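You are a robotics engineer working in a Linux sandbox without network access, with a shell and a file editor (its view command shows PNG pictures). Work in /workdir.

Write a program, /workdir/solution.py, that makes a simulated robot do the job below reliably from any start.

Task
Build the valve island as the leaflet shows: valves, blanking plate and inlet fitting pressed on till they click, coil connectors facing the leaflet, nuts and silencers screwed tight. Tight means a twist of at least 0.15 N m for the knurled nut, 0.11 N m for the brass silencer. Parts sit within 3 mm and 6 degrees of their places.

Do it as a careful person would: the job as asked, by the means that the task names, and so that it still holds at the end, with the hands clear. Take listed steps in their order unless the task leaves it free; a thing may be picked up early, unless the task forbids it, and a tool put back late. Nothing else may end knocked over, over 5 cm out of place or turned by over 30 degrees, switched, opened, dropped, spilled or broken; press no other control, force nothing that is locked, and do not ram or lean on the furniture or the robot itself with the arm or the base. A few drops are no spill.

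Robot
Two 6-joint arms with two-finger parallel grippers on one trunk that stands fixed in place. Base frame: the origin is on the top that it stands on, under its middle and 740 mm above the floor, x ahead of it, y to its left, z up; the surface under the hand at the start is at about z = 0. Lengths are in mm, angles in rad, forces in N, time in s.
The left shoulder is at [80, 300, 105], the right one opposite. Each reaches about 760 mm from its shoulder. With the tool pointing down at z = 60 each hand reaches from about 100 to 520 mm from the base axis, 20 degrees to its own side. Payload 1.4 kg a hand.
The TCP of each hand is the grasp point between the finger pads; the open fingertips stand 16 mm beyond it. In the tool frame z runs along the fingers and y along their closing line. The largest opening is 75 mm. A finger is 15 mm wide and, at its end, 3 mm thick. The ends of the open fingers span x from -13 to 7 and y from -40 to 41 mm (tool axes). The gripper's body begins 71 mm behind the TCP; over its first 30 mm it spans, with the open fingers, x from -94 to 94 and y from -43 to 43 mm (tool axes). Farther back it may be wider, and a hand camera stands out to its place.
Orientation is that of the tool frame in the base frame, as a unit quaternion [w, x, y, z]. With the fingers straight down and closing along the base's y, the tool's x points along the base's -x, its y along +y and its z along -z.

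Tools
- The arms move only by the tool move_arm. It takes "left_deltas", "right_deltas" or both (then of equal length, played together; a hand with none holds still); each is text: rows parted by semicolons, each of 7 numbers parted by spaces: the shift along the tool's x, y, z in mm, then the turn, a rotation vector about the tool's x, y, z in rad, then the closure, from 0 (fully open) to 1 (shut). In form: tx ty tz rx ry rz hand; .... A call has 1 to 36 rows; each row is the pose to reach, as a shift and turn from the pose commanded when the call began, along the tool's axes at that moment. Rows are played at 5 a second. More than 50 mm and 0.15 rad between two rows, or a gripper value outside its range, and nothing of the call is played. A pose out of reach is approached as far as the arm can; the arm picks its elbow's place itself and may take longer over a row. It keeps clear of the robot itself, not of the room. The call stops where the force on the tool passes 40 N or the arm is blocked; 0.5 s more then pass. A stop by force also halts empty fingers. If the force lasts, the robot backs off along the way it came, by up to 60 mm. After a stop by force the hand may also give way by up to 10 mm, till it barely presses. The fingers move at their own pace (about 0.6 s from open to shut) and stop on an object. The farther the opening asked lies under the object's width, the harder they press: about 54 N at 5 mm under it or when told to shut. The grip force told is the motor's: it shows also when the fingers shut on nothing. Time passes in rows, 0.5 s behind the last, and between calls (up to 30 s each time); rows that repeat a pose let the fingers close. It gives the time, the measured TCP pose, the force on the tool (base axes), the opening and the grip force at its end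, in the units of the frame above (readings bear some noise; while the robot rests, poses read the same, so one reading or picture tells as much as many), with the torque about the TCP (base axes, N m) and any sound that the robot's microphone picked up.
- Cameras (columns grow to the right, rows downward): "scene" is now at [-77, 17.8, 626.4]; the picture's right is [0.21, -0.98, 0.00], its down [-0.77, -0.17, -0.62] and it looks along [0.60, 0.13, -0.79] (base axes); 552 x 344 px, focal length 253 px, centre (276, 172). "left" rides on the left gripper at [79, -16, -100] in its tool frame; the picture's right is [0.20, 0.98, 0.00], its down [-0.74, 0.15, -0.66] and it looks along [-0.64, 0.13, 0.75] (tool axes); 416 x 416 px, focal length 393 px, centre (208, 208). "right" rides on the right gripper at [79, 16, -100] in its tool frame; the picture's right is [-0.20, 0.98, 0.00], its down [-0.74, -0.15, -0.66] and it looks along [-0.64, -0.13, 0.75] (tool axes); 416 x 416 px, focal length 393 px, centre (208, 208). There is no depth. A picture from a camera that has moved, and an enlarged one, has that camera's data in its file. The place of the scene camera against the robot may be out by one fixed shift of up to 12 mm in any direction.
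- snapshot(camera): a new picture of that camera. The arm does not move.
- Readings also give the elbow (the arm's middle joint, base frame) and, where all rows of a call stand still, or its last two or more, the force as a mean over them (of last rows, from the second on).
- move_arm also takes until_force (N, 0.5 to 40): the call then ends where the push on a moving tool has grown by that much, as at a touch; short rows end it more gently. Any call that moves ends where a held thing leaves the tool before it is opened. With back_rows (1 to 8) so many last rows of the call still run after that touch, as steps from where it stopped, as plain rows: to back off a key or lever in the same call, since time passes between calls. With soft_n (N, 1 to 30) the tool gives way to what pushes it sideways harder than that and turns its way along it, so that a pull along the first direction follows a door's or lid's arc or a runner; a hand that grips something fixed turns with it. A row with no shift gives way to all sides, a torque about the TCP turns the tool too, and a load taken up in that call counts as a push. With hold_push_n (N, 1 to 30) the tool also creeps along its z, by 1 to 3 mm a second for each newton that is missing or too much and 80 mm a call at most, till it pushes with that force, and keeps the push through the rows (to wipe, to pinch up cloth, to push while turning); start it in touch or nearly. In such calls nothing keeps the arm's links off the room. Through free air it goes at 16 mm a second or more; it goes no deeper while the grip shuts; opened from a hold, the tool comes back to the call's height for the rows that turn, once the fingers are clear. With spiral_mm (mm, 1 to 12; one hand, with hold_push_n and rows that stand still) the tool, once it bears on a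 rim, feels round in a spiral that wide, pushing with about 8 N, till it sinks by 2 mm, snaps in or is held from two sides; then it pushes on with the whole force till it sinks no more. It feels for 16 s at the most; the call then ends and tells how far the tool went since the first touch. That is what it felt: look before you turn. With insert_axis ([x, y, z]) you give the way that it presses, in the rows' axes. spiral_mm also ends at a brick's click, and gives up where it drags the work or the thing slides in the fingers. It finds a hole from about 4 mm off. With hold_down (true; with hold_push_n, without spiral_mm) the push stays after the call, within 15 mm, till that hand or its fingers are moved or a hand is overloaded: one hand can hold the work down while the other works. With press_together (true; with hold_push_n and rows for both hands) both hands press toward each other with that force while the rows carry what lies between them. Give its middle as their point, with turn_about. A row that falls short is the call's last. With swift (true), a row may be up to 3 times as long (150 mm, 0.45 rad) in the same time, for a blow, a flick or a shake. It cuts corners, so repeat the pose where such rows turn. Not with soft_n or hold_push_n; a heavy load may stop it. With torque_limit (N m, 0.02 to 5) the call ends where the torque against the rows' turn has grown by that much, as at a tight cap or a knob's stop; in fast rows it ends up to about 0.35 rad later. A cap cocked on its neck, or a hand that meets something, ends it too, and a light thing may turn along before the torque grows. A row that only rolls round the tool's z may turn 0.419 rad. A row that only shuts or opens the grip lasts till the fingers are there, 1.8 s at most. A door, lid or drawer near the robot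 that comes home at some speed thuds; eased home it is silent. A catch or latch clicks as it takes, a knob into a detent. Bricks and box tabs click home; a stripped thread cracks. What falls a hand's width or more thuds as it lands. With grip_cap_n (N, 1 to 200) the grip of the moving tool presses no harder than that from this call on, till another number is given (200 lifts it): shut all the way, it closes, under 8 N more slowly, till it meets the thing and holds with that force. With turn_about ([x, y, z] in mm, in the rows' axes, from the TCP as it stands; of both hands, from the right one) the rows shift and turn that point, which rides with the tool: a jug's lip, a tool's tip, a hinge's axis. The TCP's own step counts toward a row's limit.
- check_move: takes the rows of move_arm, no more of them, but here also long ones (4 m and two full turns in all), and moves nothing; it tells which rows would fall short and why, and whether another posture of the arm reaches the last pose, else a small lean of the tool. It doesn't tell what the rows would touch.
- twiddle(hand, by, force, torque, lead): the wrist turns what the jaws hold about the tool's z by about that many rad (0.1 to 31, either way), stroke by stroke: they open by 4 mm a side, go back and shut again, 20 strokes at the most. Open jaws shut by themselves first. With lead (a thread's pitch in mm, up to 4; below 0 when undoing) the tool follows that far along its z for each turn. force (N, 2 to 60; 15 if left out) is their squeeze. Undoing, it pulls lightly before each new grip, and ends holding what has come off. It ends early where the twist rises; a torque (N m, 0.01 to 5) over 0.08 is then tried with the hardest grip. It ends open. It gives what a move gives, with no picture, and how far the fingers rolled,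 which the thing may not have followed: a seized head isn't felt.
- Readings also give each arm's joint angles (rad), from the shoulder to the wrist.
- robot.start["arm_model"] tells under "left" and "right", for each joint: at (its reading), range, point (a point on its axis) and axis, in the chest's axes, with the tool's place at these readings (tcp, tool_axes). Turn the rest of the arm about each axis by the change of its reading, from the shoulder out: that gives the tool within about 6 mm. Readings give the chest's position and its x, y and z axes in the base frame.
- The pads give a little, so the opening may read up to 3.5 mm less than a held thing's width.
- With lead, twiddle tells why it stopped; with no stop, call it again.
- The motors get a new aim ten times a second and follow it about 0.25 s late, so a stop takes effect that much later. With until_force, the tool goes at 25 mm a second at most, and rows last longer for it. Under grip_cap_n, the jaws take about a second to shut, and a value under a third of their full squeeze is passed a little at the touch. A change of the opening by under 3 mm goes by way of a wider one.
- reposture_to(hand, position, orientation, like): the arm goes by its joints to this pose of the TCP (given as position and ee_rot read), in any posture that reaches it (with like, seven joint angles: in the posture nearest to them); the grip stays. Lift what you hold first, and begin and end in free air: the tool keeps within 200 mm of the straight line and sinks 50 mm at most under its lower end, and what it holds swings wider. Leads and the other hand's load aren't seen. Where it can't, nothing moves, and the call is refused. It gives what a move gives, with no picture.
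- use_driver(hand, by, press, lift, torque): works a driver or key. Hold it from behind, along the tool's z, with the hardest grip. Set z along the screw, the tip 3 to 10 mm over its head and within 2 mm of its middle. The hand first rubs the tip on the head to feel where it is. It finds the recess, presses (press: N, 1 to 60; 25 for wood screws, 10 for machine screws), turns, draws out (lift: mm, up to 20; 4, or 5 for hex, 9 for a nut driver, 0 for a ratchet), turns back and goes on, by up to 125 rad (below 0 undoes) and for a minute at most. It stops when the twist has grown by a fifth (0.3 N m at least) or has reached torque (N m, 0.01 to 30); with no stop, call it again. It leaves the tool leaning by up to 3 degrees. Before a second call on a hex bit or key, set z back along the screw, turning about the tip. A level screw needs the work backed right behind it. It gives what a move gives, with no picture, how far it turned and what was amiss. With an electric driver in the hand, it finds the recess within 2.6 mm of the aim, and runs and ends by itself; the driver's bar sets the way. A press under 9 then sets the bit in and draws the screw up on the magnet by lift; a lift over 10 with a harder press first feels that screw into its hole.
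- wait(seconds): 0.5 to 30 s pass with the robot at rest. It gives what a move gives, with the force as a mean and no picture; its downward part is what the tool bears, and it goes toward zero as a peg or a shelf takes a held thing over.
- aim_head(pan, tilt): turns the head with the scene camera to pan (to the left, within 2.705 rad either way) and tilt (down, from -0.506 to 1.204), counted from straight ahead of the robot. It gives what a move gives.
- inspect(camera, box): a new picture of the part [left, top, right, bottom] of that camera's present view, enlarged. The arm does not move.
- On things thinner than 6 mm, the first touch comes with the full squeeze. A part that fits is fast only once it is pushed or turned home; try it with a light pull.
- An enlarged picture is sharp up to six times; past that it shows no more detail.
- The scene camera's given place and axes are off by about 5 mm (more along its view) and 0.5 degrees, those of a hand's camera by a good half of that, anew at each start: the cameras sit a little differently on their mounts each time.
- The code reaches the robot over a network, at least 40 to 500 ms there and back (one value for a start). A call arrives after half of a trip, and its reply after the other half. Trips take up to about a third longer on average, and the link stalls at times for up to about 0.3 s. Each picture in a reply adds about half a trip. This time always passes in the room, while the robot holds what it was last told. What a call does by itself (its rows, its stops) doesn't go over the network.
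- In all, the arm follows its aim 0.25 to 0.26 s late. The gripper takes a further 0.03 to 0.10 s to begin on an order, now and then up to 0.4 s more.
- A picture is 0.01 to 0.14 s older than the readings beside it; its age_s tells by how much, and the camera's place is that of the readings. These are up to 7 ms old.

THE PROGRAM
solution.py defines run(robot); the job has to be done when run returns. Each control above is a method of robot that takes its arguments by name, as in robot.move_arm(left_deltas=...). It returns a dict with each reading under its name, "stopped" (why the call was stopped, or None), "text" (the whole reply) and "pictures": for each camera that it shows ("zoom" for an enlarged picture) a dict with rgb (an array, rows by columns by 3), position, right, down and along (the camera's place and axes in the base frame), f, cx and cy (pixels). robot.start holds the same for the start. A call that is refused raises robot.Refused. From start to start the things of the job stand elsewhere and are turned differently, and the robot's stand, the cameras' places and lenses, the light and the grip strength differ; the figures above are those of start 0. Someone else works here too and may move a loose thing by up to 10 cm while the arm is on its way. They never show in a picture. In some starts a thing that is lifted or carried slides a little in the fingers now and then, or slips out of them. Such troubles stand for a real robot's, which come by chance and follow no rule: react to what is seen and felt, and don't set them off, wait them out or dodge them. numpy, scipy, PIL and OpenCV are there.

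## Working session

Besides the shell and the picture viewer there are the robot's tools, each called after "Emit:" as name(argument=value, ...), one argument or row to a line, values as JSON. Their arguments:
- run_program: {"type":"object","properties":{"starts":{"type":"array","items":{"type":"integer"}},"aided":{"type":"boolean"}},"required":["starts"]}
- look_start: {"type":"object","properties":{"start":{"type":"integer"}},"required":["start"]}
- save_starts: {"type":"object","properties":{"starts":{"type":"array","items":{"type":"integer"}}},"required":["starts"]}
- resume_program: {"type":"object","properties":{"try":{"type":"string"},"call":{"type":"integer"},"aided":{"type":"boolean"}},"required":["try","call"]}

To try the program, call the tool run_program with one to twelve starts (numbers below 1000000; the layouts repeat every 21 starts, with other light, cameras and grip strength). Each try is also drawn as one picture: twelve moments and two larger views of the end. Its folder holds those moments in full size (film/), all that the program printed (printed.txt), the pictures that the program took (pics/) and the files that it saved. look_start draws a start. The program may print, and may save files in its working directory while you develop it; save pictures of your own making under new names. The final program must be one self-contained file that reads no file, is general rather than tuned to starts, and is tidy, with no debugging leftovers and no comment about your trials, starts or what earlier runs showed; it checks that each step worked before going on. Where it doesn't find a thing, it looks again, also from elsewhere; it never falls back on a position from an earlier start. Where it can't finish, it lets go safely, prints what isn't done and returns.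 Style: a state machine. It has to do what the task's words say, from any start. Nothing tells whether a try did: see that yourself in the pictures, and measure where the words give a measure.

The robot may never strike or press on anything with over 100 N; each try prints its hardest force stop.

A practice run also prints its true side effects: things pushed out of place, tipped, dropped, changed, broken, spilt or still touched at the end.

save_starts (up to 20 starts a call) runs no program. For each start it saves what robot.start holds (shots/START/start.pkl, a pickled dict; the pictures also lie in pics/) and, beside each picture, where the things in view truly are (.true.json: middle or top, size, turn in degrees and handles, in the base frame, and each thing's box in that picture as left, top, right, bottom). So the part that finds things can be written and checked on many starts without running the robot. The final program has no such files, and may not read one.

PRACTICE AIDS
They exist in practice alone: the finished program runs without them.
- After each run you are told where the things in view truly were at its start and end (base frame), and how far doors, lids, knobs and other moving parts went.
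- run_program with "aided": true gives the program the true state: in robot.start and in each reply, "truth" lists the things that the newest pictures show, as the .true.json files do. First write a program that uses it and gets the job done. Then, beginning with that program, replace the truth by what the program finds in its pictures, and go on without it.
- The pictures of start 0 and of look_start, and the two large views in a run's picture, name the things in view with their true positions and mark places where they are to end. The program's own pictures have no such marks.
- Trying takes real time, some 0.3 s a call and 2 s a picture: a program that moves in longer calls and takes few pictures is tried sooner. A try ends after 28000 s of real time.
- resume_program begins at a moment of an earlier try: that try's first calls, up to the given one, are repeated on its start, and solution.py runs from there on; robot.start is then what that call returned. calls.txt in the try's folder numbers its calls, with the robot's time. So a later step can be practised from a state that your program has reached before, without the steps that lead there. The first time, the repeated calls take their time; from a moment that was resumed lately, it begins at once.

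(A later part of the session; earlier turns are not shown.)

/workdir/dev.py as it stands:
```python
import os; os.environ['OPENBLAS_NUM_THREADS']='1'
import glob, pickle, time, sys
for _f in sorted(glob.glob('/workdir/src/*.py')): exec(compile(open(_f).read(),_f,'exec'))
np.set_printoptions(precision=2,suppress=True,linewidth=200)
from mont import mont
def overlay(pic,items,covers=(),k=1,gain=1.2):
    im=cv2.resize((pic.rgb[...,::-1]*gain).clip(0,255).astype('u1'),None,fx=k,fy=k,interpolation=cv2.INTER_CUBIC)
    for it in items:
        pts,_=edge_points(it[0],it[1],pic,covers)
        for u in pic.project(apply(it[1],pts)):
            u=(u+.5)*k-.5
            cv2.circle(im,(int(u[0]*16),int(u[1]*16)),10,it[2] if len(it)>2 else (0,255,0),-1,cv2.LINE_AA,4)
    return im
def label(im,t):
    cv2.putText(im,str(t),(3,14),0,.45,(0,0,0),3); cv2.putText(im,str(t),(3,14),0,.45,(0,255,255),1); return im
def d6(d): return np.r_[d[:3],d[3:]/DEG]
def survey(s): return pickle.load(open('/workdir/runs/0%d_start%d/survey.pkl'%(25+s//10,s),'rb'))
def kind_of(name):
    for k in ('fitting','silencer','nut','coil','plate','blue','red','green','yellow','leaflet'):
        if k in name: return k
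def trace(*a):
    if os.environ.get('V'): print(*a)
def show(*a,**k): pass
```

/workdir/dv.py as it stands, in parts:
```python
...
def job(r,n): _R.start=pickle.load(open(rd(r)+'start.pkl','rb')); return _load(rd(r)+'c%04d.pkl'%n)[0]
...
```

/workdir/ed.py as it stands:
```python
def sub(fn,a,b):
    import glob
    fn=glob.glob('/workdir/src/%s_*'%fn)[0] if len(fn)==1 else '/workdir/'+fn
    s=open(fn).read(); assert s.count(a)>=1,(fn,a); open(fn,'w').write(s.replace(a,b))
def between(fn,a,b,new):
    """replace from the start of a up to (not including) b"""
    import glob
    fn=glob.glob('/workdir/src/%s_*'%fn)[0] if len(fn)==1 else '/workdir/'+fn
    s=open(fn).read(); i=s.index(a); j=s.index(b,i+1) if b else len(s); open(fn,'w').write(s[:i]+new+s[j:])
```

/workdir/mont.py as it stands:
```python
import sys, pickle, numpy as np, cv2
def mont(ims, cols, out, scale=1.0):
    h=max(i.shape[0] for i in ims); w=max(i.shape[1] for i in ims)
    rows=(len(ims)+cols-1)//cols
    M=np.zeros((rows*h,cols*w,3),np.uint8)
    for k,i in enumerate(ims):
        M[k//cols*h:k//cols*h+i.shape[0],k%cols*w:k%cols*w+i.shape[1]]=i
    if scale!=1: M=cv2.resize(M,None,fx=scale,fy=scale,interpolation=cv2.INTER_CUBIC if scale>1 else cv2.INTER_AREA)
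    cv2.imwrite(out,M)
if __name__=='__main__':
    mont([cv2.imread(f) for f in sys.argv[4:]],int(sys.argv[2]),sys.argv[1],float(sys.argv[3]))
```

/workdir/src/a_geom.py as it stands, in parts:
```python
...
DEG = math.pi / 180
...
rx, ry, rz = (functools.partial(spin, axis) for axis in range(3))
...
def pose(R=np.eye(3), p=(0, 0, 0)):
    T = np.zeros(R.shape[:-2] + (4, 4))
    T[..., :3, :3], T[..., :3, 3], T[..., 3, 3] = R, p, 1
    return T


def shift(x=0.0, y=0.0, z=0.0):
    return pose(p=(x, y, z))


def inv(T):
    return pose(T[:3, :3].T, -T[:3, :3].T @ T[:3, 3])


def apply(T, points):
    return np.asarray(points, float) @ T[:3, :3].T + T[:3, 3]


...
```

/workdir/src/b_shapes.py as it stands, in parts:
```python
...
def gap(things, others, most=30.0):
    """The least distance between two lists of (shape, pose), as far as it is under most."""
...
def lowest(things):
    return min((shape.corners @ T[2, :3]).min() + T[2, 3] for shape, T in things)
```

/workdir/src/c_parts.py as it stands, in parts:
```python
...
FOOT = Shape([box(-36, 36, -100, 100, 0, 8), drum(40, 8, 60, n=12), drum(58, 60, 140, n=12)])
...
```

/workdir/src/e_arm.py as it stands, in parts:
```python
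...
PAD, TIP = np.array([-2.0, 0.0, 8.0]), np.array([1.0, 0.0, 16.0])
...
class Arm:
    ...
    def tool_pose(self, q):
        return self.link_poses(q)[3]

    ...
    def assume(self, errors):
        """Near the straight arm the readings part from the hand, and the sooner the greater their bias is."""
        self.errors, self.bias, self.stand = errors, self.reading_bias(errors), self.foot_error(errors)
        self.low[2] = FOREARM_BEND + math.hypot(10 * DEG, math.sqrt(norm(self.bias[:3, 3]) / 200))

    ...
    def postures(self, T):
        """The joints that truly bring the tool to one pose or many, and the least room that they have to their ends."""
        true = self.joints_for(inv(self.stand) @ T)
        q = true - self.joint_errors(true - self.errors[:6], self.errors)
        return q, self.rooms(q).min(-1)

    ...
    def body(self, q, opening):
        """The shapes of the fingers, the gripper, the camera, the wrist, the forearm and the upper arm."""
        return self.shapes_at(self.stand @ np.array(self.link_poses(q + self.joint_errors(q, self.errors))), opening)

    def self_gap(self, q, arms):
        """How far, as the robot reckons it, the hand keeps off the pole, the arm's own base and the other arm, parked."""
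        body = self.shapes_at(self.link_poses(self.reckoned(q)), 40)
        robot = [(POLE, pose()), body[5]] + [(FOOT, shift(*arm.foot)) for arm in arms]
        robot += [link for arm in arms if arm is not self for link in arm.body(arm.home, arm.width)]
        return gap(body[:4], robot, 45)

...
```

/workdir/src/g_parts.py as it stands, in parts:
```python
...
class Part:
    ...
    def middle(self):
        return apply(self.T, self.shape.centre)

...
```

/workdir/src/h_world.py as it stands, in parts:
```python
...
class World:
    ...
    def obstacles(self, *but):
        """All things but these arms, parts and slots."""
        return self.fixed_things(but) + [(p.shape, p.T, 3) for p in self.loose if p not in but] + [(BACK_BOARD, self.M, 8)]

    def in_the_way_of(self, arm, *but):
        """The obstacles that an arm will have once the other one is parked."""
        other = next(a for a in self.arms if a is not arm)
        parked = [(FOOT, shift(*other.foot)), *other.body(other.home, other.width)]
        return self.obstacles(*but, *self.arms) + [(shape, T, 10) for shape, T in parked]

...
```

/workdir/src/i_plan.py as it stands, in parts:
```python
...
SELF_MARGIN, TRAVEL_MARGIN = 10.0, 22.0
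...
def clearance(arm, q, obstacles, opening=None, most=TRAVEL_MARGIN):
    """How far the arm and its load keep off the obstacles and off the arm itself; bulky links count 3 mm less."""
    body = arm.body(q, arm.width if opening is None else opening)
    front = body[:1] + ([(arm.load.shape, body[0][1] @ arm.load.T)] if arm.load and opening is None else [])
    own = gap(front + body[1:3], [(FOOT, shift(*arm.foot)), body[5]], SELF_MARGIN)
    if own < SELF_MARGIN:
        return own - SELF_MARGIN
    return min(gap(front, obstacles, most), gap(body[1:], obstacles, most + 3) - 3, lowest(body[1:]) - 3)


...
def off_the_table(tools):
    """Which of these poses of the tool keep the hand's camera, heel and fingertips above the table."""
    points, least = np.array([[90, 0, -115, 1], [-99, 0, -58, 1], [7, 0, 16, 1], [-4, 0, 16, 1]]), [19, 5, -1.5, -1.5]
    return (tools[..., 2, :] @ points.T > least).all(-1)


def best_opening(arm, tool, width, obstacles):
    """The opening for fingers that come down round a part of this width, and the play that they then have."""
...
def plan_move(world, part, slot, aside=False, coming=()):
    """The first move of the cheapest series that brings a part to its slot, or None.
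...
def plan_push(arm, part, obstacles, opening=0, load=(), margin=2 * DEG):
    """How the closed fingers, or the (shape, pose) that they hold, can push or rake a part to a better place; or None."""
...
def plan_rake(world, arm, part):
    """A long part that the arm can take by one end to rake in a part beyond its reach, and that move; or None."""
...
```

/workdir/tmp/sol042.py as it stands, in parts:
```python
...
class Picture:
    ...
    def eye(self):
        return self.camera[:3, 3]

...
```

Emit:
save_starts(
  starts=[37,58,100,142,205,310],
)

```text
shots/37: start.pkl, pics/000_scene.true.json, pics/000_right.true.json, pics/000_left.true.json
shots/58: start.pkl, pics/000_scene.true.json, pics/000_right.true.json, pics/000_left.true.json
shots/100: start.pkl, pics/000_scene.true.json, pics/000_right.true.json, pics/000_left.true.json
shots/142: start.pkl, pics/000_scene.true.json, pics/000_right.true.json, pics/000_left.true.json
shots/205: start.pkl, pics/000_scene.true.json, pics/000_right.true.json, pics/000_left.true.json
shots/310: start.pkl, pics/000_scene.true.json, pics/000_right.true.json, pics/000_left.true.json
```

```bash
cd /workdir && cat t14.py | head -50
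```

```text
from dev import *
LL=pickle.load(open('tmp/LL.pkl','rb'))
def make(s):
    D=survey(s); M=D['M']; dz=shift(z=-M[2,3]); M=dz@M
    for p in [D['man']]+[p for _,p in D['tiles']]: p.camera=dz@p.camera
    class r: start=pickle.load(open('shots/%d/start.pkl'%s,'rb'))
    arms=[Arm(r,h) for h in('left','right')]
    for A,q in zip(arms,D['q']): A.told=A.commanded=inv(A.bias)@A.tool_pose(q)
    W=World(sorted(arms,key=lambda a:norm(a.foot-M[:3,3]))); W.M=M=pose(rz(yaw_of(M)),M[:3,3]); L=LL[s]
    W.fixtures+=[(MANIFOLD,M,4),(MANIFOLD_BASE,M,4),(RACK,find_rack(D['man'],M) if find_rack(D['man'],M) is not None else M@shift(-97,122),4),(EASEL,pose(rz(yaw_of(L)),L[:3,3]*[1,1,0]),8)]
    W.slots=island_slots(('blue','red','plate','green','yellow'))
    fn='tmp/W%d.pkl'%s
    if os.path.exists(fn): W.loose,W.bare=pickle.load(open(fn,'rb'))
    else:
        tab=table_colour(D['man'],M)
        for (x,y),p in D['tiles']:
            c=apply(M,[x,y,0]); W.notice(type('H',(),{'table':tab}),p,c,112); p._tones=None
        W.forget_surplus(); pickle.dump((W.loose,W.bare),open(fn,'wb'))
    W.loose+=[Part(k,M@T,1,1) for k,T in pickle.load(open('tmp/hidden.pkl','rb')).get(s,[])]
    return W
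def handle(W,p,slot,until_grip=False):
    txt=p.kind[:3]+':'; A=W.arms[0]
    for i in range(6):
        m=plan_move(W,p,slot)
        if m is None:
            txt+='NONE(%d)'%norm(p.middle-A.foot); ob=W.obstacles(p,A); d=plan_push(A,p,ob)
            if d is None:
                r=plan_rake(W,A,p)
                if r is None: return txt+'!!!'
                d=plan_push(A,p,ob,r[1].width,[(r[0].shape,inv(r[1].grip))]); txt+='R'+r[0].kind[:3]+'%d'%d.contact[2]
            txt+='S%d/%d/%d%s'%(math.acos(-d.tool[2,2])/DEG+.5,A.postures(d.tool)[0][5]/DEG,norm(d.step),'r'*int(d.riding)); p.T=shift(*d.step)@p.T; continue
        if until_grip: break
        T=m.source@m.grip; pl=m.play
        txt+='%s%d%s%s'%('m' if m.arm is A else 'O',round(-math.asin(T[2,0])/DEG),'w' if m.width>40 else '','(%.0f)'%pl if pl<4 else '')
        g=m.arm.self_gap(m.arm.postures(T)[0],W.arms[1:]); txt+='<%d>'%g if g<30 else ''
        if m.final: break
        p.T=m.target
    return txt
if __name__=='__main__':
  for s in map(int,sys.argv[1:]):
    W=make(s); out=[]; t0=time.time()
    for A in W.arms:
        q=A.q; A.errors=ERROR_USUAL.copy(); A.errors[3]=float(os.environ.get('J4',-2))*DEG; A.bias=A.reading_bias(A.errors); A.told=inv(A.bias)@A.tool_pose(q)
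    for p in sorted(W.loose,key=lambda p:norm(p.middle-W.arms[0].foot)):
        if min(norm(p.middle-a.foot) for a in W.arms)>560: out.append(handle(W,p,[x for x in W.slots if x.kind==p.kind][0],True))
    for slot in W.slots:
        ps=sorted([p for p in W.loose if p.kind==slot.kind],key=lambda p:norm(p.middle-W.M[:3,3]))
        if not ps: continue
        p=ps[0]; out.append(handle(W,p,slot)); W.loose.remove(p); slot.filled=slot.done=True
    print(s,'%.0fs'%(time.time()-t0),' '.join(o for o in out if set(o[4:])&set('(<Ow')),flush=True)
```

```bash
cd /workdir && ./py - <<'EOF'
import json,pickle,numpy as np
for s in (16,37,58,100,142,205,310):
    t=json.load(open(f'shots/{s}/pics/000_scene.true.json'))
    if s==16: print(str(t)[:400])
    th=t if isinstance(t,list) else t.get('things',t)
    st=pickle.load(open(f'shots/{s}/start.pkl','rb'))
    print(s,st['arm_model']['left']['point'][0],[(x.get('middle') or x.get('top')) for x in th if 'nut' in x['name'] or 'manifold' in x['name']])
EOF
```

```text
{'time_s': 0.0, 'things': [{'name': 'solenoid coil', 'centre': [47.0, -126.0, 14.0], 'size': [24.0, 44.0, 28.0], 'yaw': -80.0, 'tilt': 0, 'foot_top_z': [0.0, 28.0], 'box': [365, 302, 383, 327]}, {'name': 'solenoid coil', 'centre': [43.0, 132.0, 14.0], 'size': [24.0, 44.0, 28.0], 'yaw': 72.0, 'tilt': 0, 'foot_top_z': [0.0, 28.0], 'box': [282, 231, 300, 247]}, {'name': 'solenoid coil', 'centre': [14
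16 [60.0, 300.0, -40.9] [None, None, None, None]
37 [60.0, 300.0, -40.9] [None, None, None, None]
58 [60.0, 300.0, -40.9] [None, None, None, None]
100 [60.0, 300.0, -40.9] [None, None, None, None]
142 [60.0, 300.0, -40.9] [None, None, None, None]
205 [60.0, 300.0, -40.9] [None, None, None, None]
310 [60.0, 300.0, -40.9] [None, None, None, None]
```

```bash
cd /workdir && ./py - <<'EOF'
import json,pickle,numpy as np
for s in (16,37,58,100,142,205,310):
    t=json.load(open(f'shots/{s}/pics/000_scene.true.json'))
    print(s,[x.get('centre') for x in t['things'] if 'nut' in x['name'] or 'manifold' in x['name']])
EOF
cat > tmp/d310.py <<'EOF'
exec(open("dv.py").read())
j=job('050_start310',116); w=j.world
nut=[p for p in w.loose if p.kind=='nut' and p.middle[0]<50][0]
arm=w.arms[0]
obs=w.in_the_way_of(arm,nut)
F=[(FOOT,arm.stand@shift(*arm.foot))]
for tilt in (25,30,33,35,37,40):
  for pt in ((0,0,12),(0,4,12),(0,-4,12)):
    best=[]
    for yaw in range(0,360,5):
        y,z=np.eye(3)[0],np.eye(3)[2]
        tool=pose(rz(yaw*DEG),nut.T[:3,3])@pose(np.c_[np.cross(y,z),y,z]@ry((180+tilt)*DEG),pt)@shift(*-PAD)
        q,room=arm.postures(tool)
        if room>2.5*DEG:
            b=arm.body(q,30)
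            best.append((gap(b[:3],F+[b[5]],40),*[gap([x],F,40) for x in b[:3]],gap(b[:3],[b[5]],60),room/DEG,arm.self_gap(q,w.arms),off_the_table(tool),lowest(b[1:]),yaw,*(q/DEG)))
    best.sort(reverse=True)
    print(tilt,pt,np.array(best[:1]), sum(b[0]>10 for b in best))
EOF
./py tmp/d310.py
```

```text
16 [[299.0, 104.0, 8.0], [478.0, 248.0, 8.0], [401.0, 191.0, 8.0], [-17.0, 331.0, 8.0]]
37 [[299.0, 104.0, 8.0], [478.0, 248.0, 8.0], [401.0, 191.0, 8.0], [-17.0, 331.0, 8.0]]
58 [[299.0, 104.0, 8.0], [478.0, 248.0, 8.0], [401.0, 191.0, 8.0], [-17.0, 331.0, 8.0]]
100 [[299.0, 104.0, 8.0], [478.0, 248.0, 8.0], [401.0, 191.0, 8.0], [-17.0, 331.0, 8.0]]
142 [[299.0, 104.0, 8.0], [478.0, 248.0, 8.0], [401.0, 191.0, 8.0], [-17.0, 331.0, 8.0]]
205 [[299.0, 104.0, 8.0], [478.0, 248.0, 8.0], [401.0, 191.0, 8.0], [-17.0, 331.0, 8.0]]
310 [[299.0, 104.0, 8.0], [478.0, 248.0, 8.0], [401.0, 191.0, 8.0], [-17.0, 331.0, 8.0]]
25 (0, 0, 12) [[   8.93    8.93   12.92   16.14    9.31    2.67   14.26    1.     30.64  305.   -170.04   -4.77  144.71   60.      8.53  -22.17]] 0
25 (0, 4, 12) [[   3.      3.58    5.47   20.51    3.      4.82   16.27    1.     30.64  310.   -167.7    -6.75  146.38   59.87    9.57  -24.66]] 0
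25 (0, -4, 12) [[  10.07   11.98   15.27   16.14   10.07    3.18   14.02    1.     30.64  305.   -169.5    -3.9   143.94   59.99    8.32  -21.67]] 1
30 (0, 0, 12) [[  11.35   11.69   16.19   17.48   11.35    4.09   16.5     1.     20.48  305.   -168.53    1.21  142.75   61.01    9.69  -19.89]] 1
30 (0, 4, 12) [[   9.12    9.12   13.01   17.48   10.2     3.62   15.44    1.     20.48  305.   -169.02    0.39  143.57   60.92    9.92  -20.33]] 0
30 (0, -4, 12) [[  12.52   13.99   19.65   18.81   12.52    4.54   16.96    1.     20.48  305.   -168.05    2.02  141.93   61.11    9.47  -19.46]] 2
33 (0, 0, 12) [[  12.83   12.83   18.82   18.81   13.4     4.82   13.91    1.     14.34  305.   -167.76    4.75  141.55   61.72   10.31  -18.61]] 2
33 (0, 4, 12) [[  10.45   10.45   15.47   18.77   12.17    4.38   15.24    1.     14.34  305.   -168.22    3.97  142.4    61.57   10.54  -19.02]] 1
33 (0, -4, 12) [[  12.91   12.91   18.92   21.85   13.96    8.27   14.47    1.     14.34  310.   -164.07    4.52  141.77   61.5    11.    -19.75]] 3
35 (0, 0, 12) [[  11.19   11.19   17.23   21.85   12.93    8.29   14.61    1.     10.25  310.   -164.05    6.11  141.83   61.8    11.66  -19.3 ]] 2
35 (0, 4, 12) [[  11.33   11.33   17.26   18.81   12.48    4.84   12.47    1.     10.25  305.   -167.74    6.33  141.6    62.04   10.93  -18.18]] 1
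35 (0, -4, 12) [[  11.39   14.16   19.53   22.38   11.39    8.74   15.82    1.     10.25  310.   -163.58    6.86  140.97   62.     11.41  -18.89]] 2
37 (0, 0, 12) [[  10.41   12.7    17.78   22.52   10.41    8.74   15.94    1.      6.15  310.   -163.58    8.46  141.04   62.3    12.05  -18.43]] 2
37 (0, 4, 12) [[  10.31   10.31   15.37   21.85   12.04    8.29   14.65    1.      6.15  310.   -164.05    7.72  141.9    62.07   12.32  -18.83]] 1
37 (0, -4, 12) [[  11.69   14.62   20.19   22.52   11.69    9.18   17.25    1.      6.15  310.   -163.12    9.19  140.16   62.53   11.79  -18.05]] 4
40 (0, 0, 12) [[  12.37   14.86   18.71   22.52   12.37    9.36   16.38    0.      0.03  310.   -162.93   11.95  139.83   63.09   12.6   -17.18]] 3
40 (0, 4, 12) [[  10.85   11.26   16.14   22.52   10.85    8.93   16.63    0.      0.03  310.   -163.38   11.25  140.72   62.81   12.87  -17.55]] 2
40 (0, -4, 12) [[  13.51   15.12   18.06   24.76   13.51   12.97   17.24    0.      0.03  315.   -159.08   11.66  140.18   62.83   13.31  -18.1 ]] 4
```

```bash
cd /workdir && grep -n "^def gap" -A22 src/b_shapes.py; grep -n "^def finger_shape" -B1 -A14 src/c_parts.py; grep -h "^errors" runs/04[0-9]*/log.txt | awk '{print $2,$3,$4,$5,$6,$7}' | tr -d '[]' | awk '{for(i=1;i<=6;i++){s[i]+=$i;q[i]+=$i*$i;if($i<mn[i])mn[i]=$i;if($i>mx[i])mx[i]=$i}n++}END{for(i=1;i<=6;i++)print s[i]/n,sqrt(q[i]/n-(s[i]/n)^2),mn[i],mx[i],n}'
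```

```text
133:def gap(things, others, most=30.0):
134-    """The least distance between two lists of (shape, pose), as far as it is under most."""
135-    for (a, A, *_), (b, B, *_) in itertools.product(things, others):
136-        between = A[:3, :3] @ a.centre + A[:3, 3] - B[:3, :3] @ b.centre - B[:3, 3]
137-        if between @ between < (a.radius + b.radius + most) ** 2:
138-            D = inv(B) @ A
139-            for shape, points in ((b, apply(D, a.rim)), (a, (b.rim - D[:3, 3]) @ D[:3, :3])):
140-                points = points[((points > shape.low - max(most, 0)) & (points < shape.high + max(most, 0))).all(1)]
141-                if len(points):
142-                    most = min(most, shape.distance(points).min())
143-    return most
144-
145-
146-def lowest(things):
147-    return min((shape.corners @ T[2, :3]).min() + T[2, 3] for shape, T in things)
148-
149-
78-@functools.lru_cache(maxsize=128)
79:def finger_shape(width):
80-    """The fingers at this opening, in the tool's frame; the two tips come first."""
81-    def ring(side, z, inner, outer):
82-        return [(x, side * (width / 2 + y), z) for x, y in (*inner, *outer)]
83-
84-    tips, roots = [], []
85-    for side in (-1, 1):
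86-        end = ring(side, 16, [(-4, -0.1), (7, -0.1)], [(5, 3.6), (-4, 3.6)])
87-        pad = ring(side, -11, [(-30.8, 0.5), (7, 0.5)], [(7, 7.7), (-22, 7.7)])
88-        root = ring(side, -60, [(-75, 0.5), (7, 0.5)], [(7, 26), (-65, 26)])
89-        tips.append(Solid(end, pad))
90-        roots.append(Solid(pad, root))
91-    return Shape(tips + roots)
92-
93-
-0.0481818 0.516937 -1.3 1.5 110
0.106364 0.374476 -1.0 1.3 110
0.0518182 0.36074 -1.0 1.5 110
-0.0763636 2.57932 -6.1 5.0 110
-0.0663636 1.46686 -3.8 2.6 110
-0.222727 2.36465 -6.0 5.0 110
```

```bash
cd /workdir && cat > tmp/e.py <<'EOF'
from ed import *
sub('i','''    """How far the arm and its load keep off the obstacles and off the arm itself; bulky links count 3 mm less."""
''','''    """How far the arm and its load keep off the obstacles and off the arm itself; bulky links count 3 mm less.

    With an opening, it is for slow work of the fingers alone, which may come closer to the arm's own base.
    """
''')
sub('i','''    own = gap(front + body[1:3], [(FOOT, shift(*arm.foot)), body[5]], SELF_MARGIN)
    if own < SELF_MARGIN:
        return own - SELF_MARGIN
    return min(gap(front''','''    own = gap(front + body[1:3], [(FOOT, arm.stand @ shift(*arm.foot)), body[5]], SELF_MARGIN)
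    if own < SELF_MARGIN:
        most = min(most, own - SELF_MARGIN if opening is None else own / 2 - 2)
    return min(gap(front''')
EOF
cp -r src tmp/src_before; ./py tmp/e.py
cat > tmp/mc.py <<'EOF'
exec(open("dv.py").read())
import time,sys
j=job('050_start310',116); w=j.world
nut=[p for p in w.loose if p.kind=='nut' and p.middle[0]<50][0]
arm=w.arms[0]; slot=[s for s in w.slots if s.kind=='nut'][0]
rng=np.random.default_rng(int(sys.argv[1])); M0=w.M.copy()
for k in range(14):
    e=arm.errors.copy(); e[:6]=rng.normal(size=6)*[.6,.4,.4,2.8,1.6,2.4]*DEG
    if k<2: e[3]=(-6,5)[k]*DEG
    q=arm.q; arm.assume(e); arm.told=arm.commanded=inv(arm.bias)@arm.tool_pose(q)
    nut.T=shift(*(apply(arm.stand,[-17,331,0])*[1,1,0]+np.r_[rng.normal(size=2)*2,0]))
    w.M=M0@pose(rz(rng.normal()*.5*DEG))
    t=time.time(); m=plan_move(w,nut,slot,False)
    if m: q,room=m.arm.postures(m.source@m.grip)
    print(e[[0,3,4,5]]/DEG,'%.0fs'%(time.time()-t), m and np.array([m.play,best_opening(arm,m.source@m.grip,m.width,w.obstacles(arm,nut))[0],m.final,room/DEG,arm.self_gap(q,w.arms),math.asin((m.source@m.grip)[2,0])/DEG,q[0]/DEG]),flush=True)
EOF
(./py tmp/mc.py 1 > tmp/mc1.txt & ./py tmp/mc.py 2 > tmp/mc2.txt; wait); cat tmp/mc1.txt tmp/mc2.txt
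```

```text
[ 0.21 -6.    1.45  1.07] 4s None
[ 0.18  5.   -0.26 -1.16] 3s [   1.83   27.      0.     10.32   20.61   30.   -160.4 ]
[-0.47 -0.77  2.07  2.42] 3s [   6.     34.      1.     12.71    4.97   30.   -159.82]
[-0.25  5.93 -1.78 -0.91] 4s None
[-0.31  0.31 -1.96 -1.64] 4s [   1.72   40.      1.      2.67    9.15   30.   -169.45]
[0.06 1.66 1.43 0.77] 3s [   1.45   27.      1.     11.41   11.46   30.   -161.65]
[ 0.53 -0.06 -2.   -0.75] 4s [   1.46   27.      1.      8.43    4.88   30.   -161.81]
[-0.66  0.66  1.22 -3.96] 4s [   2.16   27.      0.     11.97    6.37   30.   -160.37]
[-0.49  2.51 -0.55 -3.56] 4s [   1.62   34.      0.     13.27   11.79   30.   -159.25]
[ 0.12  2.47  1.09 -1.54] 4s [   2.16   27.      0.     12.65   13.57   30.   -160.47]
[ 0.53 -0.72  1.69 -5.4 ] 4s [   1.4    27.      1.     11.69    1.32   30.   -161.83]
[ 0.2  -0.35  1.07  2.93] 4s [   1.38   40.      1.      2.51    9.68   30.   -170.4 ]
[ 1.05  0.4  -0.31  2.05] 4s [   2.21   27.      0.      8.7     4.66   30.   -161.52]
[ 0.28  4.27 -2.44 -5.92] 4s [   1.26   30.      0.      7.92   16.3    30.   -162.29]
[ 0.11 -6.    2.88  2.75] 4s None
[-0.33  5.   -1.27  1.09] 3s [   1.33   27.      1.      9.32   21.46   30.   -161.03]
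[0.08 0.53 0.53 0.99] 3s [   9.     40.      1.      2.6    14.39   30.   -170.32]
[-0.98  2.36  0.21  2.59] 3s [   1.78   40.      1.      2.74   13.88   30.   -169.28]
[-0.1  -1.18  0.39  4.32] 4s [   2.05   40.      1.      3.1     2.65   30.   -169.8 ]
[ 0.58 -5.24  1.81  2.48] 4s None
[ 0.05  0.77 -0.45 -1.85] 4s [   2.22   40.      0.      2.79    7.8    30.   -169.8 ]
[-0.06 -4.28 -3.89  2.88] 4s None
[-0.45 -3.51 -1.42  4.24] 4s None
[-0.41 -2.13 -0.21 -2.17] 4s None
[ 0.86 -2.34 -0.36  0.11] 4s None
[-0.49  1.12  1.45  1.55] 4s [   1.79   40.      1.      2.62    7.95   30.   -169.89]
[ 1.12 -2.67  0.57 -4.72] 4s None
[ 1.01 -2.09 -0.07 -0.39] 4s None
```

```bash
cd /workdir && cat >> tmp/mc.py <<'EOF'
    if not m or m.play<2.8:
        t=time.time(); p=plan_push(arm,nut,w.in_the_way_of(arm,nut))
        print('      push %.0fs'%(time.time()-t),p and (p.step,p.riding,arm.postures(p.tool)[0]/DEG,round(arm.self_gap(arm.postures(p.tool)[0],[arm]))),flush=True)
EOF
(timeout 280 ./py tmp/mc.py 1 > tmp/mc1.txt & timeout 280 ./py tmp/mc.py 2 > tmp/mc2.txt; wait); cat tmp/mc1.txt tmp/mc2.txt | sed 's/array//g;s/np.//g'; for s in 16 100 142 205; do for d in runs/*_start$s; do echo $d $(grep -h "^errors" $d/log.txt 2>/dev/null| head -1) $(grep -h "^push nut\|^fetch left nut" $d/log.txt 2>/dev/null | head -2|cut -c1-90); done; done
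```

```text
[ 0.21 -6.    1.45  1.07] 4s None
      push 3s None
[ 0.18  5.   -0.26 -1.16] 3s [   1.83   27.      0.     10.32   20.61   30.   -160.4 ]
      push 4s (([-60.01, 103.92,   0.  ]), True_, ([142.31,   1.78, 140.64,  71.9 ,   4.97,  85.29]), 29)
[-0.47 -0.77  2.07  2.42] 3s [   6.     34.      1.     12.71    4.97   30.   -159.82]
[-0.25  5.93 -1.78 -0.91] 4s None
      push 4s None
[-0.31  0.31 -1.96 -1.64] 4s [   1.72   40.      1.      2.67    9.15   30.   -169.45]
      push 5s None
[0.06 1.66 1.43 0.77] 3s [   1.45   27.      1.     11.41   11.46   30.   -161.65]
      push 5s (([-59.18, 104.39,   0.  ]), True_, ([142.38,   2.4 , 140.41,  75.31,   3.03,  83.67]), 9)
[ 0.53 -0.06 -2.   -0.75] 4s [   1.46   27.      1.      8.43    4.88   30.   -161.81]
      push 4s None
[-0.66  0.66  1.22 -3.96] 3s [   2.16   27.      0.     11.97    6.37   30.   -160.37]
      push 4s None
[-0.49  2.51 -0.55 -3.56] 3s [   1.62   34.      0.     13.27   11.79   30.   -159.25]
      push 4s None
[ 0.12  2.47  1.09 -1.54] 3s [   2.16   27.      0.     12.65   13.57   30.   -160.47]
      push 4s (([-59.35, 104.3 ,   0.  ]), True_, ([142.19,   2.72, 141.05,  74.47,   3.5 ,  85.81]), 9)
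[ 0.53 -0.72  1.69 -5.4 ] 4s [   1.4    27.      1.     11.69    1.32   30.   -161.83]
      push 4s None
[ 0.2  -0.35  1.07  2.93] 3s [   1.38   40.      1.      2.51    9.68   30.   -170.4 ]
      push 4s None
[ 1.05  0.4  -0.31  2.05] 4s [   2.21   27.      0.      8.7     4.66   30.   -161.52]
      push 4s None
[ 0.28  4.27 -2.44 -5.92] 3s [   1.26   30.      0.      7.92   16.3    30.   -162.29]
      push 2s (([-73.87,  84.18,   0.  ]), True_, ([139.38,   5.65, 139.13,  70.72,   6.55,  70.74]), 27)
[ 0.11 -6.    2.88  2.75] 4s None
      push 2s None
[-0.33  5.   -1.27  1.09] 3s [   1.33   27.      1.      9.32   21.46   30.   -161.03]
      push 2s (([-78.55,  79.84,   0.  ]), True_, ([143.09,   4.84, 139.59,  69.9 ,   5.5 ,  63.62]), 26)
[0.08 0.53 0.53 0.99] 3s [   9.     40.      1.      2.6    14.39   30.   -170.32]
[-0.98  2.36  0.21  2.59] 3s [   1.78   40.      1.      2.74   13.88   30.   -169.28]
      push 4s None
[-0.1  -1.18  0.39  4.32] 4s [   2.05   40.      1.      3.1     2.65   30.   -169.8 ]
      push 5s None
[ 0.58 -5.24  1.81  2.48] 4s None
      push 3s None
[ 0.05  0.77 -0.45 -1.85] 4s [   2.22   40.      0.      2.79    7.8    30.   -169.8 ]
      push 3s (([-79.67,  78.72,   0.  ]), True_, ([143.27,   4.48, 138.93,  74.07,   4.85,  66.37]), 13)
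[-0.06 -4.28 -3.89  2.88] 4s None
      push 4s None
[-0.45 -3.51 -1.42  4.24] 3s None
      push 4s None
[-0.41 -2.13 -0.21 -2.17] 4s None
      push 4s None
[ 0.86 -2.34 -0.36  0.11] 3s None
      push 4s None
[-0.49  1.12  1.45  1.55] 3s [   1.79   40.      1.      2.62    7.95   30.   -169.89]
      push 4s None
[ 1.12 -2.67  0.57 -4.72] 4s None
      push 4s None
[ 1.01 -2.09 -0.07 -0.39] 4s None
      push 4s None
runs/026_start16
runs/040_start100 errors [0.5 -0.0 0.0 3.2 1.6 0.4] [-2.7 -2.1 -0.0] [0.1 -0.5 0.0 0.1 0.2] push nut 48.00 [135.1 13.8 137.4 73.2 4.0 64.0] [-89.4 35.1 0.0] True push nut 48.00 [137.9 12.9 137.6 74.0 2.6 65.3] [-78.0 55.9 0.0] True
runs/042_start142 errors [0.6 0.1 -0.1 3.1 1.6 -0.0] [-2.5 -0.1 -0.0] [0.0 -0.4 0.0 0.1 0.2] push nut 40.00 [137.0 5.5 139.2 71.9 2.8 64.4] [-90.0 33.4 0.0] True
runs/044_start142 errors [0.7 -0.1 -0.1 3.3 1.5 0.0] [-2.6 -0.2 0.5] [-0.0 -0.4 0.0 0.1 0.3] push nut 48.00 [137.1 14.3 137.3 72.9 3.7 65.0] [-90.2 32.9 0.0] True
runs/045_start142 errors [0.6 0.1 -0.2 3.1 1.6 -0.0] [-2.5 0.1 0.2] [0.0 -0.4 -0.1 0.1 0.3] fetch left nut tilt 0.05 width 22 40 9.00 True fetch left nut tilt 0.05 width 22 40 8.57 True
runs/046_start142 errors [0.7 -0.0 -0.2 3.2 1.5 0.1] [-2.6 0.1 0.3] [-0.0 -0.4 0.0 0.1 0.2] fetch left nut tilt 30.02 width 22 40 9.00 False fetch left nut tilt 0.03 width 22 40 9.00 True
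runs/047_start142
runs/048_start142 fetch left nut tilt -0.03 width 22 40 9.00 True
runs/045_start205 errors [1.5 -0.3 0.2 3.4 1.9 0.5] [-8.7 8.6 0.5] [-0.1 -0.5 0.1 0.1 0.1] push nut 48.00 [134.7 13.1 137.3 73.9 2.3 65.5] [-81.0 34.5 0.0] True fetch left nut tilt -30.02 width 22 40 9.00 True
```

```bash
cd /workdir && cat > tmp/mc.py <<'EOF'
exec(open("dv.py").read())
import time,sys
j=job('050_start310',116); w=j.world
nut=[p for p in w.loose if p.kind=='nut' and p.middle[0]<50][0]
arm=w.arms[0]; slot=[s for s in w.slots if s.kind=='nut'][0]
mode=int(sys.argv[1]); rng=np.random.default_rng(mode); M0=w.M.copy(); e0=arm.errors.copy()
for k in range(12 if mode==1 else 7):
    e=e0.copy()
    if mode==1:
        if k: e[:6]+=rng.normal(size=6)*[.5,.25,.15,.2,.2,.3]*DEG; e[6:8]=rng.normal(size=2)*7
    else: e[:6]=rng.normal(size=6)*[.6,.4,.4,2.8,1.6,2.4]*DEG; e[3]=(-6,-5,-4,-3,-2,-1,0)[k]*DEG
    q=arm.q; arm.assume(e); arm.told=arm.commanded=inv(arm.bias)@arm.tool_pose(q)
    if k or mode!=1: nut.T=shift(*(apply(arm.stand,[-18,332,0])*[1,1,0]+np.r_[rng.normal(size=2)*2,0]))
    w.M=M0@pose(rz(rng.normal()*.5*DEG))
    t=time.time(); m=plan_move(w,nut,slot,True)
    if m: q,room=m.arm.postures(m.source@m.grip)
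    print(e[[0,3,4,5]]/DEG,'%.0fs'%(time.time()-t), m and np.array([m.play,best_opening(arm,m.source@m.grip,m.width,w.obstacles(arm,nut))[0],m.final,room/DEG,arm.self_gap(q,w.arms),math.asin((m.source@m.grip)[2,0])/DEG,q[0]/DEG]),flush=True)
    if not m or m.play<2.8:
        t=time.time(); p=plan_push(arm,nut,w.in_the_way_of(arm,nut))
        print('      push %.0fs'%(time.time()-t),p and (p.step,p.riding,arm.postures(p.tool)[0]/DEG,round(arm.self_gap(arm.postures(p.tool)[0],[arm]))),flush=True)
        if not p:
            t=time.time(); r=plan_rake(w,arm,nut)
            if r: p=plan_push(arm,nut,w.in_the_way_of(arm,nut),r[1].width,[(r[0].shape,inv(r[1].grip))])
            print('      rake %.0fs'%(time.time()-t),r and (r[0].kind,p.step,p.riding,arm.postures(p.tool)[0]/DEG,round(arm.self_gap(arm.postures(p.tool)[0],[arm]))),flush=True)
EOF
(timeout 280 ./py tmp/mc.py 1 > tmp/mc1.txt & timeout 280 ./py tmp/mc.py 2 > tmp/mc2.txt; wait); cat tmp/mc1.txt tmp/mc2.txt | sed 's/array//g;s/np.//g'
```

```text
[ 0.65  3.32  1.72 -0.08] 3s [   2.58   30.      0.     10.6    20.01   29.99 -161.52]
      push 1s (([-89.63,  52.75,   0.  ]), True_, ([140.69,   6.35, 139.31,  71.  ,   3.4 ,  63.69]), 18)
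[ 1.06  3.5   1.81 -0.24] 3s [   2.15   27.      0.     10.08   18.49   30.   -161.48]
      push 1s (([-94.05,  44.38,   0.  ]), True_, ([133.26,  14.67, 137.07,  73.07,   2.07,  66.45]), 19)
[ 0.28  3.44  1.73 -0.16] 3s [   2.36   27.      0.     12.29   18.35   30.   -160.34]
      push 2s (([-79.06,  54.45,   0.  ]), True_, ([138.75,   5.7 , 140.17,  70.91,   2.25,  65.13]), 17)
[ 1.15  3.28  1.64 -0.01] 3s [   1.32   40.      0.     10.14   16.94   30.   -161.15]
      push 1s (([-75.95,  44.46,   0.  ]), True_, ([140.78,   6.99, 139.59,  71.12,   3.2 ,  63.98]), 16)
[ 0.97  2.99  1.76 -0.04] 3s [   1.74   27.      0.     10.1    16.58   30.   -161.65]
      push 3s (([-66.35,  69.38,   0.  ]), True_, ([141.98,   5.31, 139.77,  71.97,   1.84,  65.53]), 17)
[0.7  3.44 1.9  0.02] 3s [   2.54   30.      0.      9.88   20.2    30.   -162.33]
      push 1s (([-79.98,  36.7 ,   0.  ]), True_, ([133.45,   6.22, 140.14,  70.4 ,   1.92,  65.08]), 18)
[1.11 3.26 1.74 0.  ] 3s [   2.38   27.      0.     10.09   18.79   30.   -161.35]
      push 2s (([-82.78,  48.62,   0.  ]), True_, ([140.33,   5.87, 140.  ,  71.05,   3.36,  63.64]), 17)
[ 1.03  3.56  1.67 -0.32] 3s [   2.15   27.      0.      9.67   18.81   30.   -161.76]
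      push 1s (([-94.25,  43.95,   0.  ]), True_, ([133.36,  14.94, 137.14,  72.91,   2.36,  66.41]), 20)
[ 0.59  3.36  1.4  -0.44] 3s [   2.62   30.      0.     10.72   19.58   30.   -161.23]
      push 1s (([-92.91,  46.72,   0.  ]), True_, ([132.79,   5.9 , 140.46,  70.47,   1.6 ,  66.53]), 18)
[0.88 3.3  1.67 0.24] 3s [   1.7    27.      0.     10.48   17.55   30.   -161.1 ]
      push 2s (([-74.84,  46.29,   0.  ]), True_, ([140.31,   5.37, 140.11,  71.02,   2.74,  64.24]), 19)
[0.32 3.45 1.97 0.04] 3s [   1.54   27.      0.     11.96   15.26   30.   -160.75]
      push 4s None
      rake 2s ('red', ([-73.9 ,  73.17,   0.  ]), True_, ([141.68, -17.51, 131.43,  78.43,   0.16,  36.96]), 23)
[ 0.72  3.33  1.73 -0.29] 3s [   1.93   30.      0.      9.42   19.3    30.   -162.66]
      push 1s (([-84.4 ,  60.77,   0.  ]), True_, ([136.52,   5.88, 139.78,  71.01,   2.62,  64.8 ]), 19)
[ 0.11 -6.    2.88  2.75] 3s None
      push 2s None
      rake 7s None
[-0.33 -5.   -1.27  1.09] 3s None
      push 3s None
      rake 7s None
[ 0.08 -4.    0.53  0.99] 4s None
      push 3s None
      rake 7s None
[-0.98 -3.    0.21  2.59] 3s None
      push 3s None
      rake 6s None
[-0.1  -2.    0.39  4.32] 3s [   2.91   40.      0.      3.16    1.05   30.   -169.74]
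[ 0.58 -1.    1.81  2.48] 3s [   4.     30.      0.     11.95    5.36   30.   -161.23]
[ 0.05  0.   -0.45 -1.85] 3s [   2.16   27.      0.     12.05   12.09   30.   -160.5 ]
      push 4s (([-59.62, 104.14,   0.  ]), True_, ([144.49,   5.01, 138.26,  75.07,   3.72,  67.74]), 12)
```

```bash
cd /workdir && ls runs/049_start316/ runs/049_start316/film; ./py - <<'EOF'
import cv2,glob,numpy as np,os
ims=[]
for s in (308,311,312,313,314,315,316,317,318,319,310):
    fs=sorted(glob.glob(f'runs/049_start{s}/pics/*.png'),key=lambda f:int(os.path.basename(f).split('_')[0]))
    fs=[f for f in fs if 'zoom' not in f and 'scene' not in f]
    im=cv2.imread(fs[-1]); im=cv2.resize(im,(400,400))
    cv2.putText(im,str(s),(3,18),0,.6,(0,255,255),2); ims.append(im)
ims+=[ims[0]*0]
cv2.imwrite('tmp/a.png',np.vstack([np.hstack(ims[i:i+4]) for i in range(0,12,4)]))
EOF
```

```text
runs/049_start316/:
calls.txt
film
film.png
pics
printed.txt
solution.py

runs/049_start316/film:
00_0s.png
01_65s.png
02_98s.png
03_218s.png
04_430s.png
05_594s.png
06_818s.png
07_1013s.png
08_1386s.png
09_1896s.png
10_2105s.png
11_2337s.png
```

View /workdir/tmp/a.png

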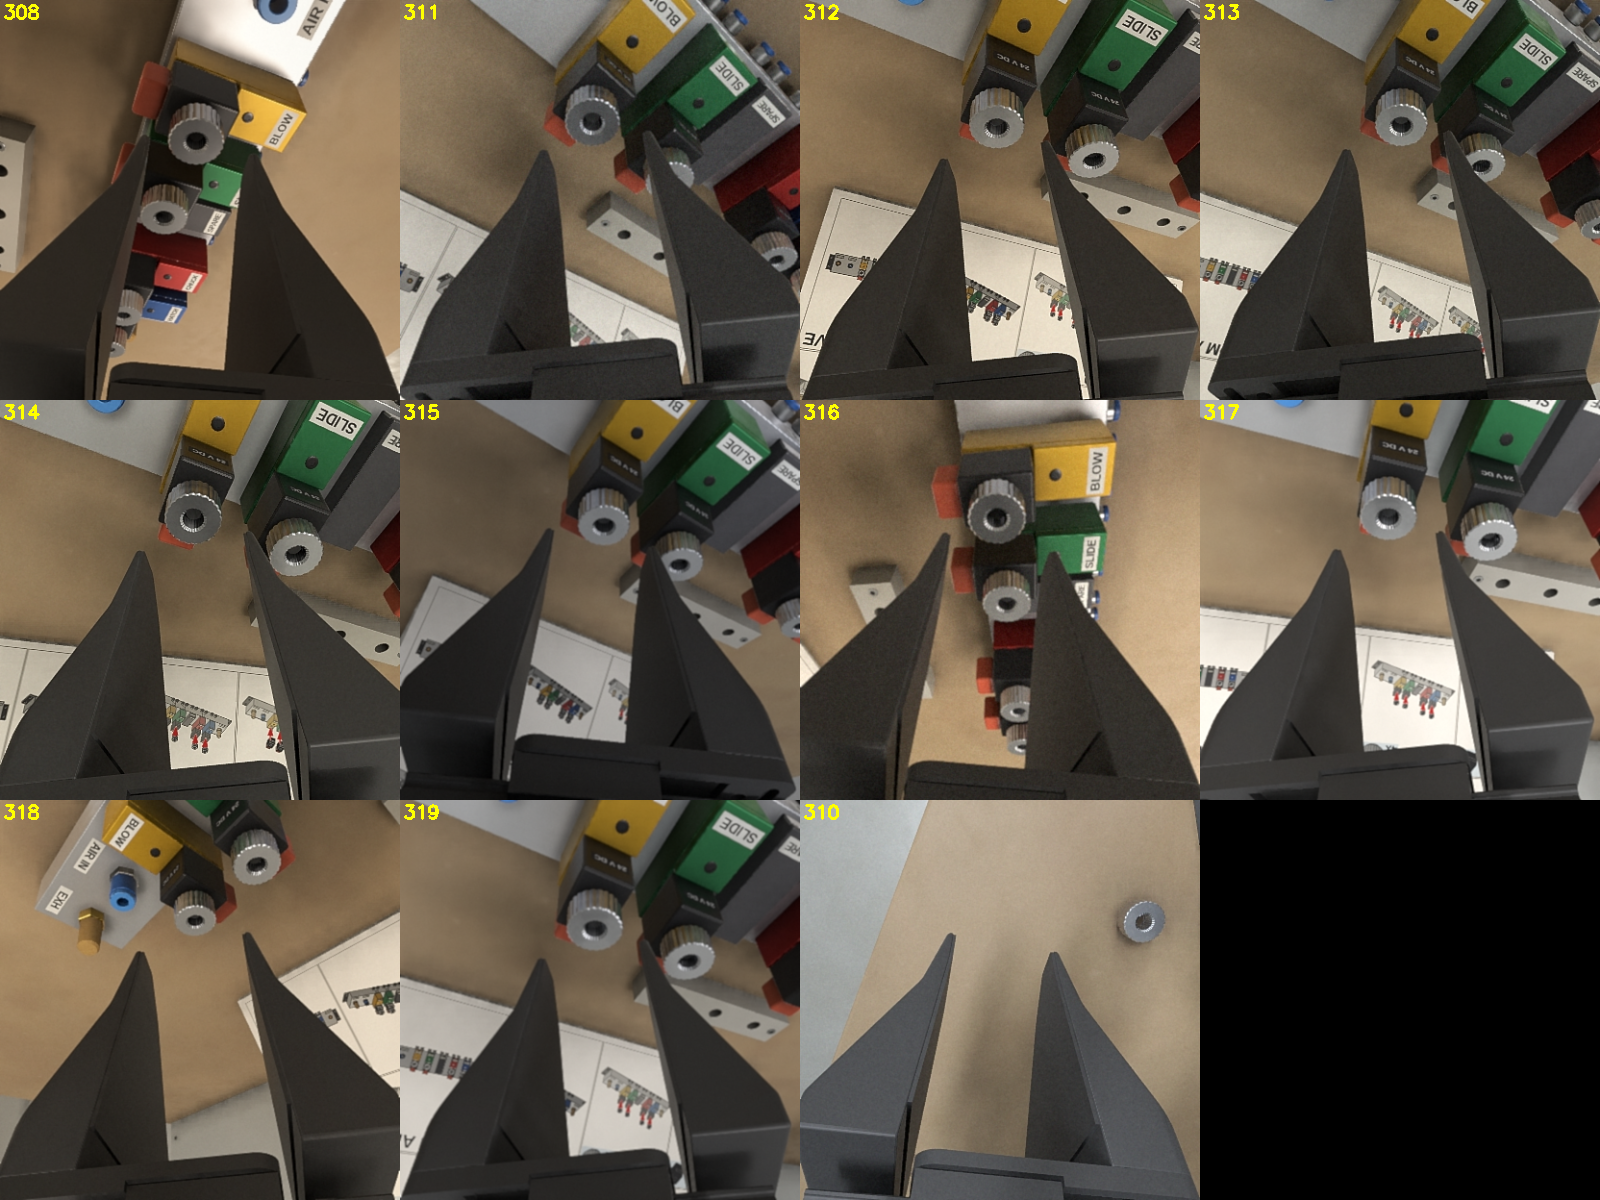

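```bash
cd /workdir && ./py - <<'EOF'
import cv2,glob,numpy as np,os
rows=[]
for s in (316,318,319):
    fs=sorted(glob.glob(f'runs/049_start{s}/pics/*.png'),key=lambda f:int(os.path.basename(f).split('_')[0]))
    fs=[f for f in fs if 'zoom' not in f and 'scene' not in f]
    ims=[]
    for k in (-24,-19,-14,-9):
        im=cv2.resize(cv2.imread(fs[k]),(416,416)); im=(255*(im/255)**.7).astype('u1')
        cv2.putText(im,f'{s} {k}',(3,18),0,.6,(0,255,255),2); ims.append(im)
    rows.append(np.hstack(ims)[:300])
cv2.imwrite('tmp/a.png',np.vstack(rows))
EOF
```

```text
(no output)
```

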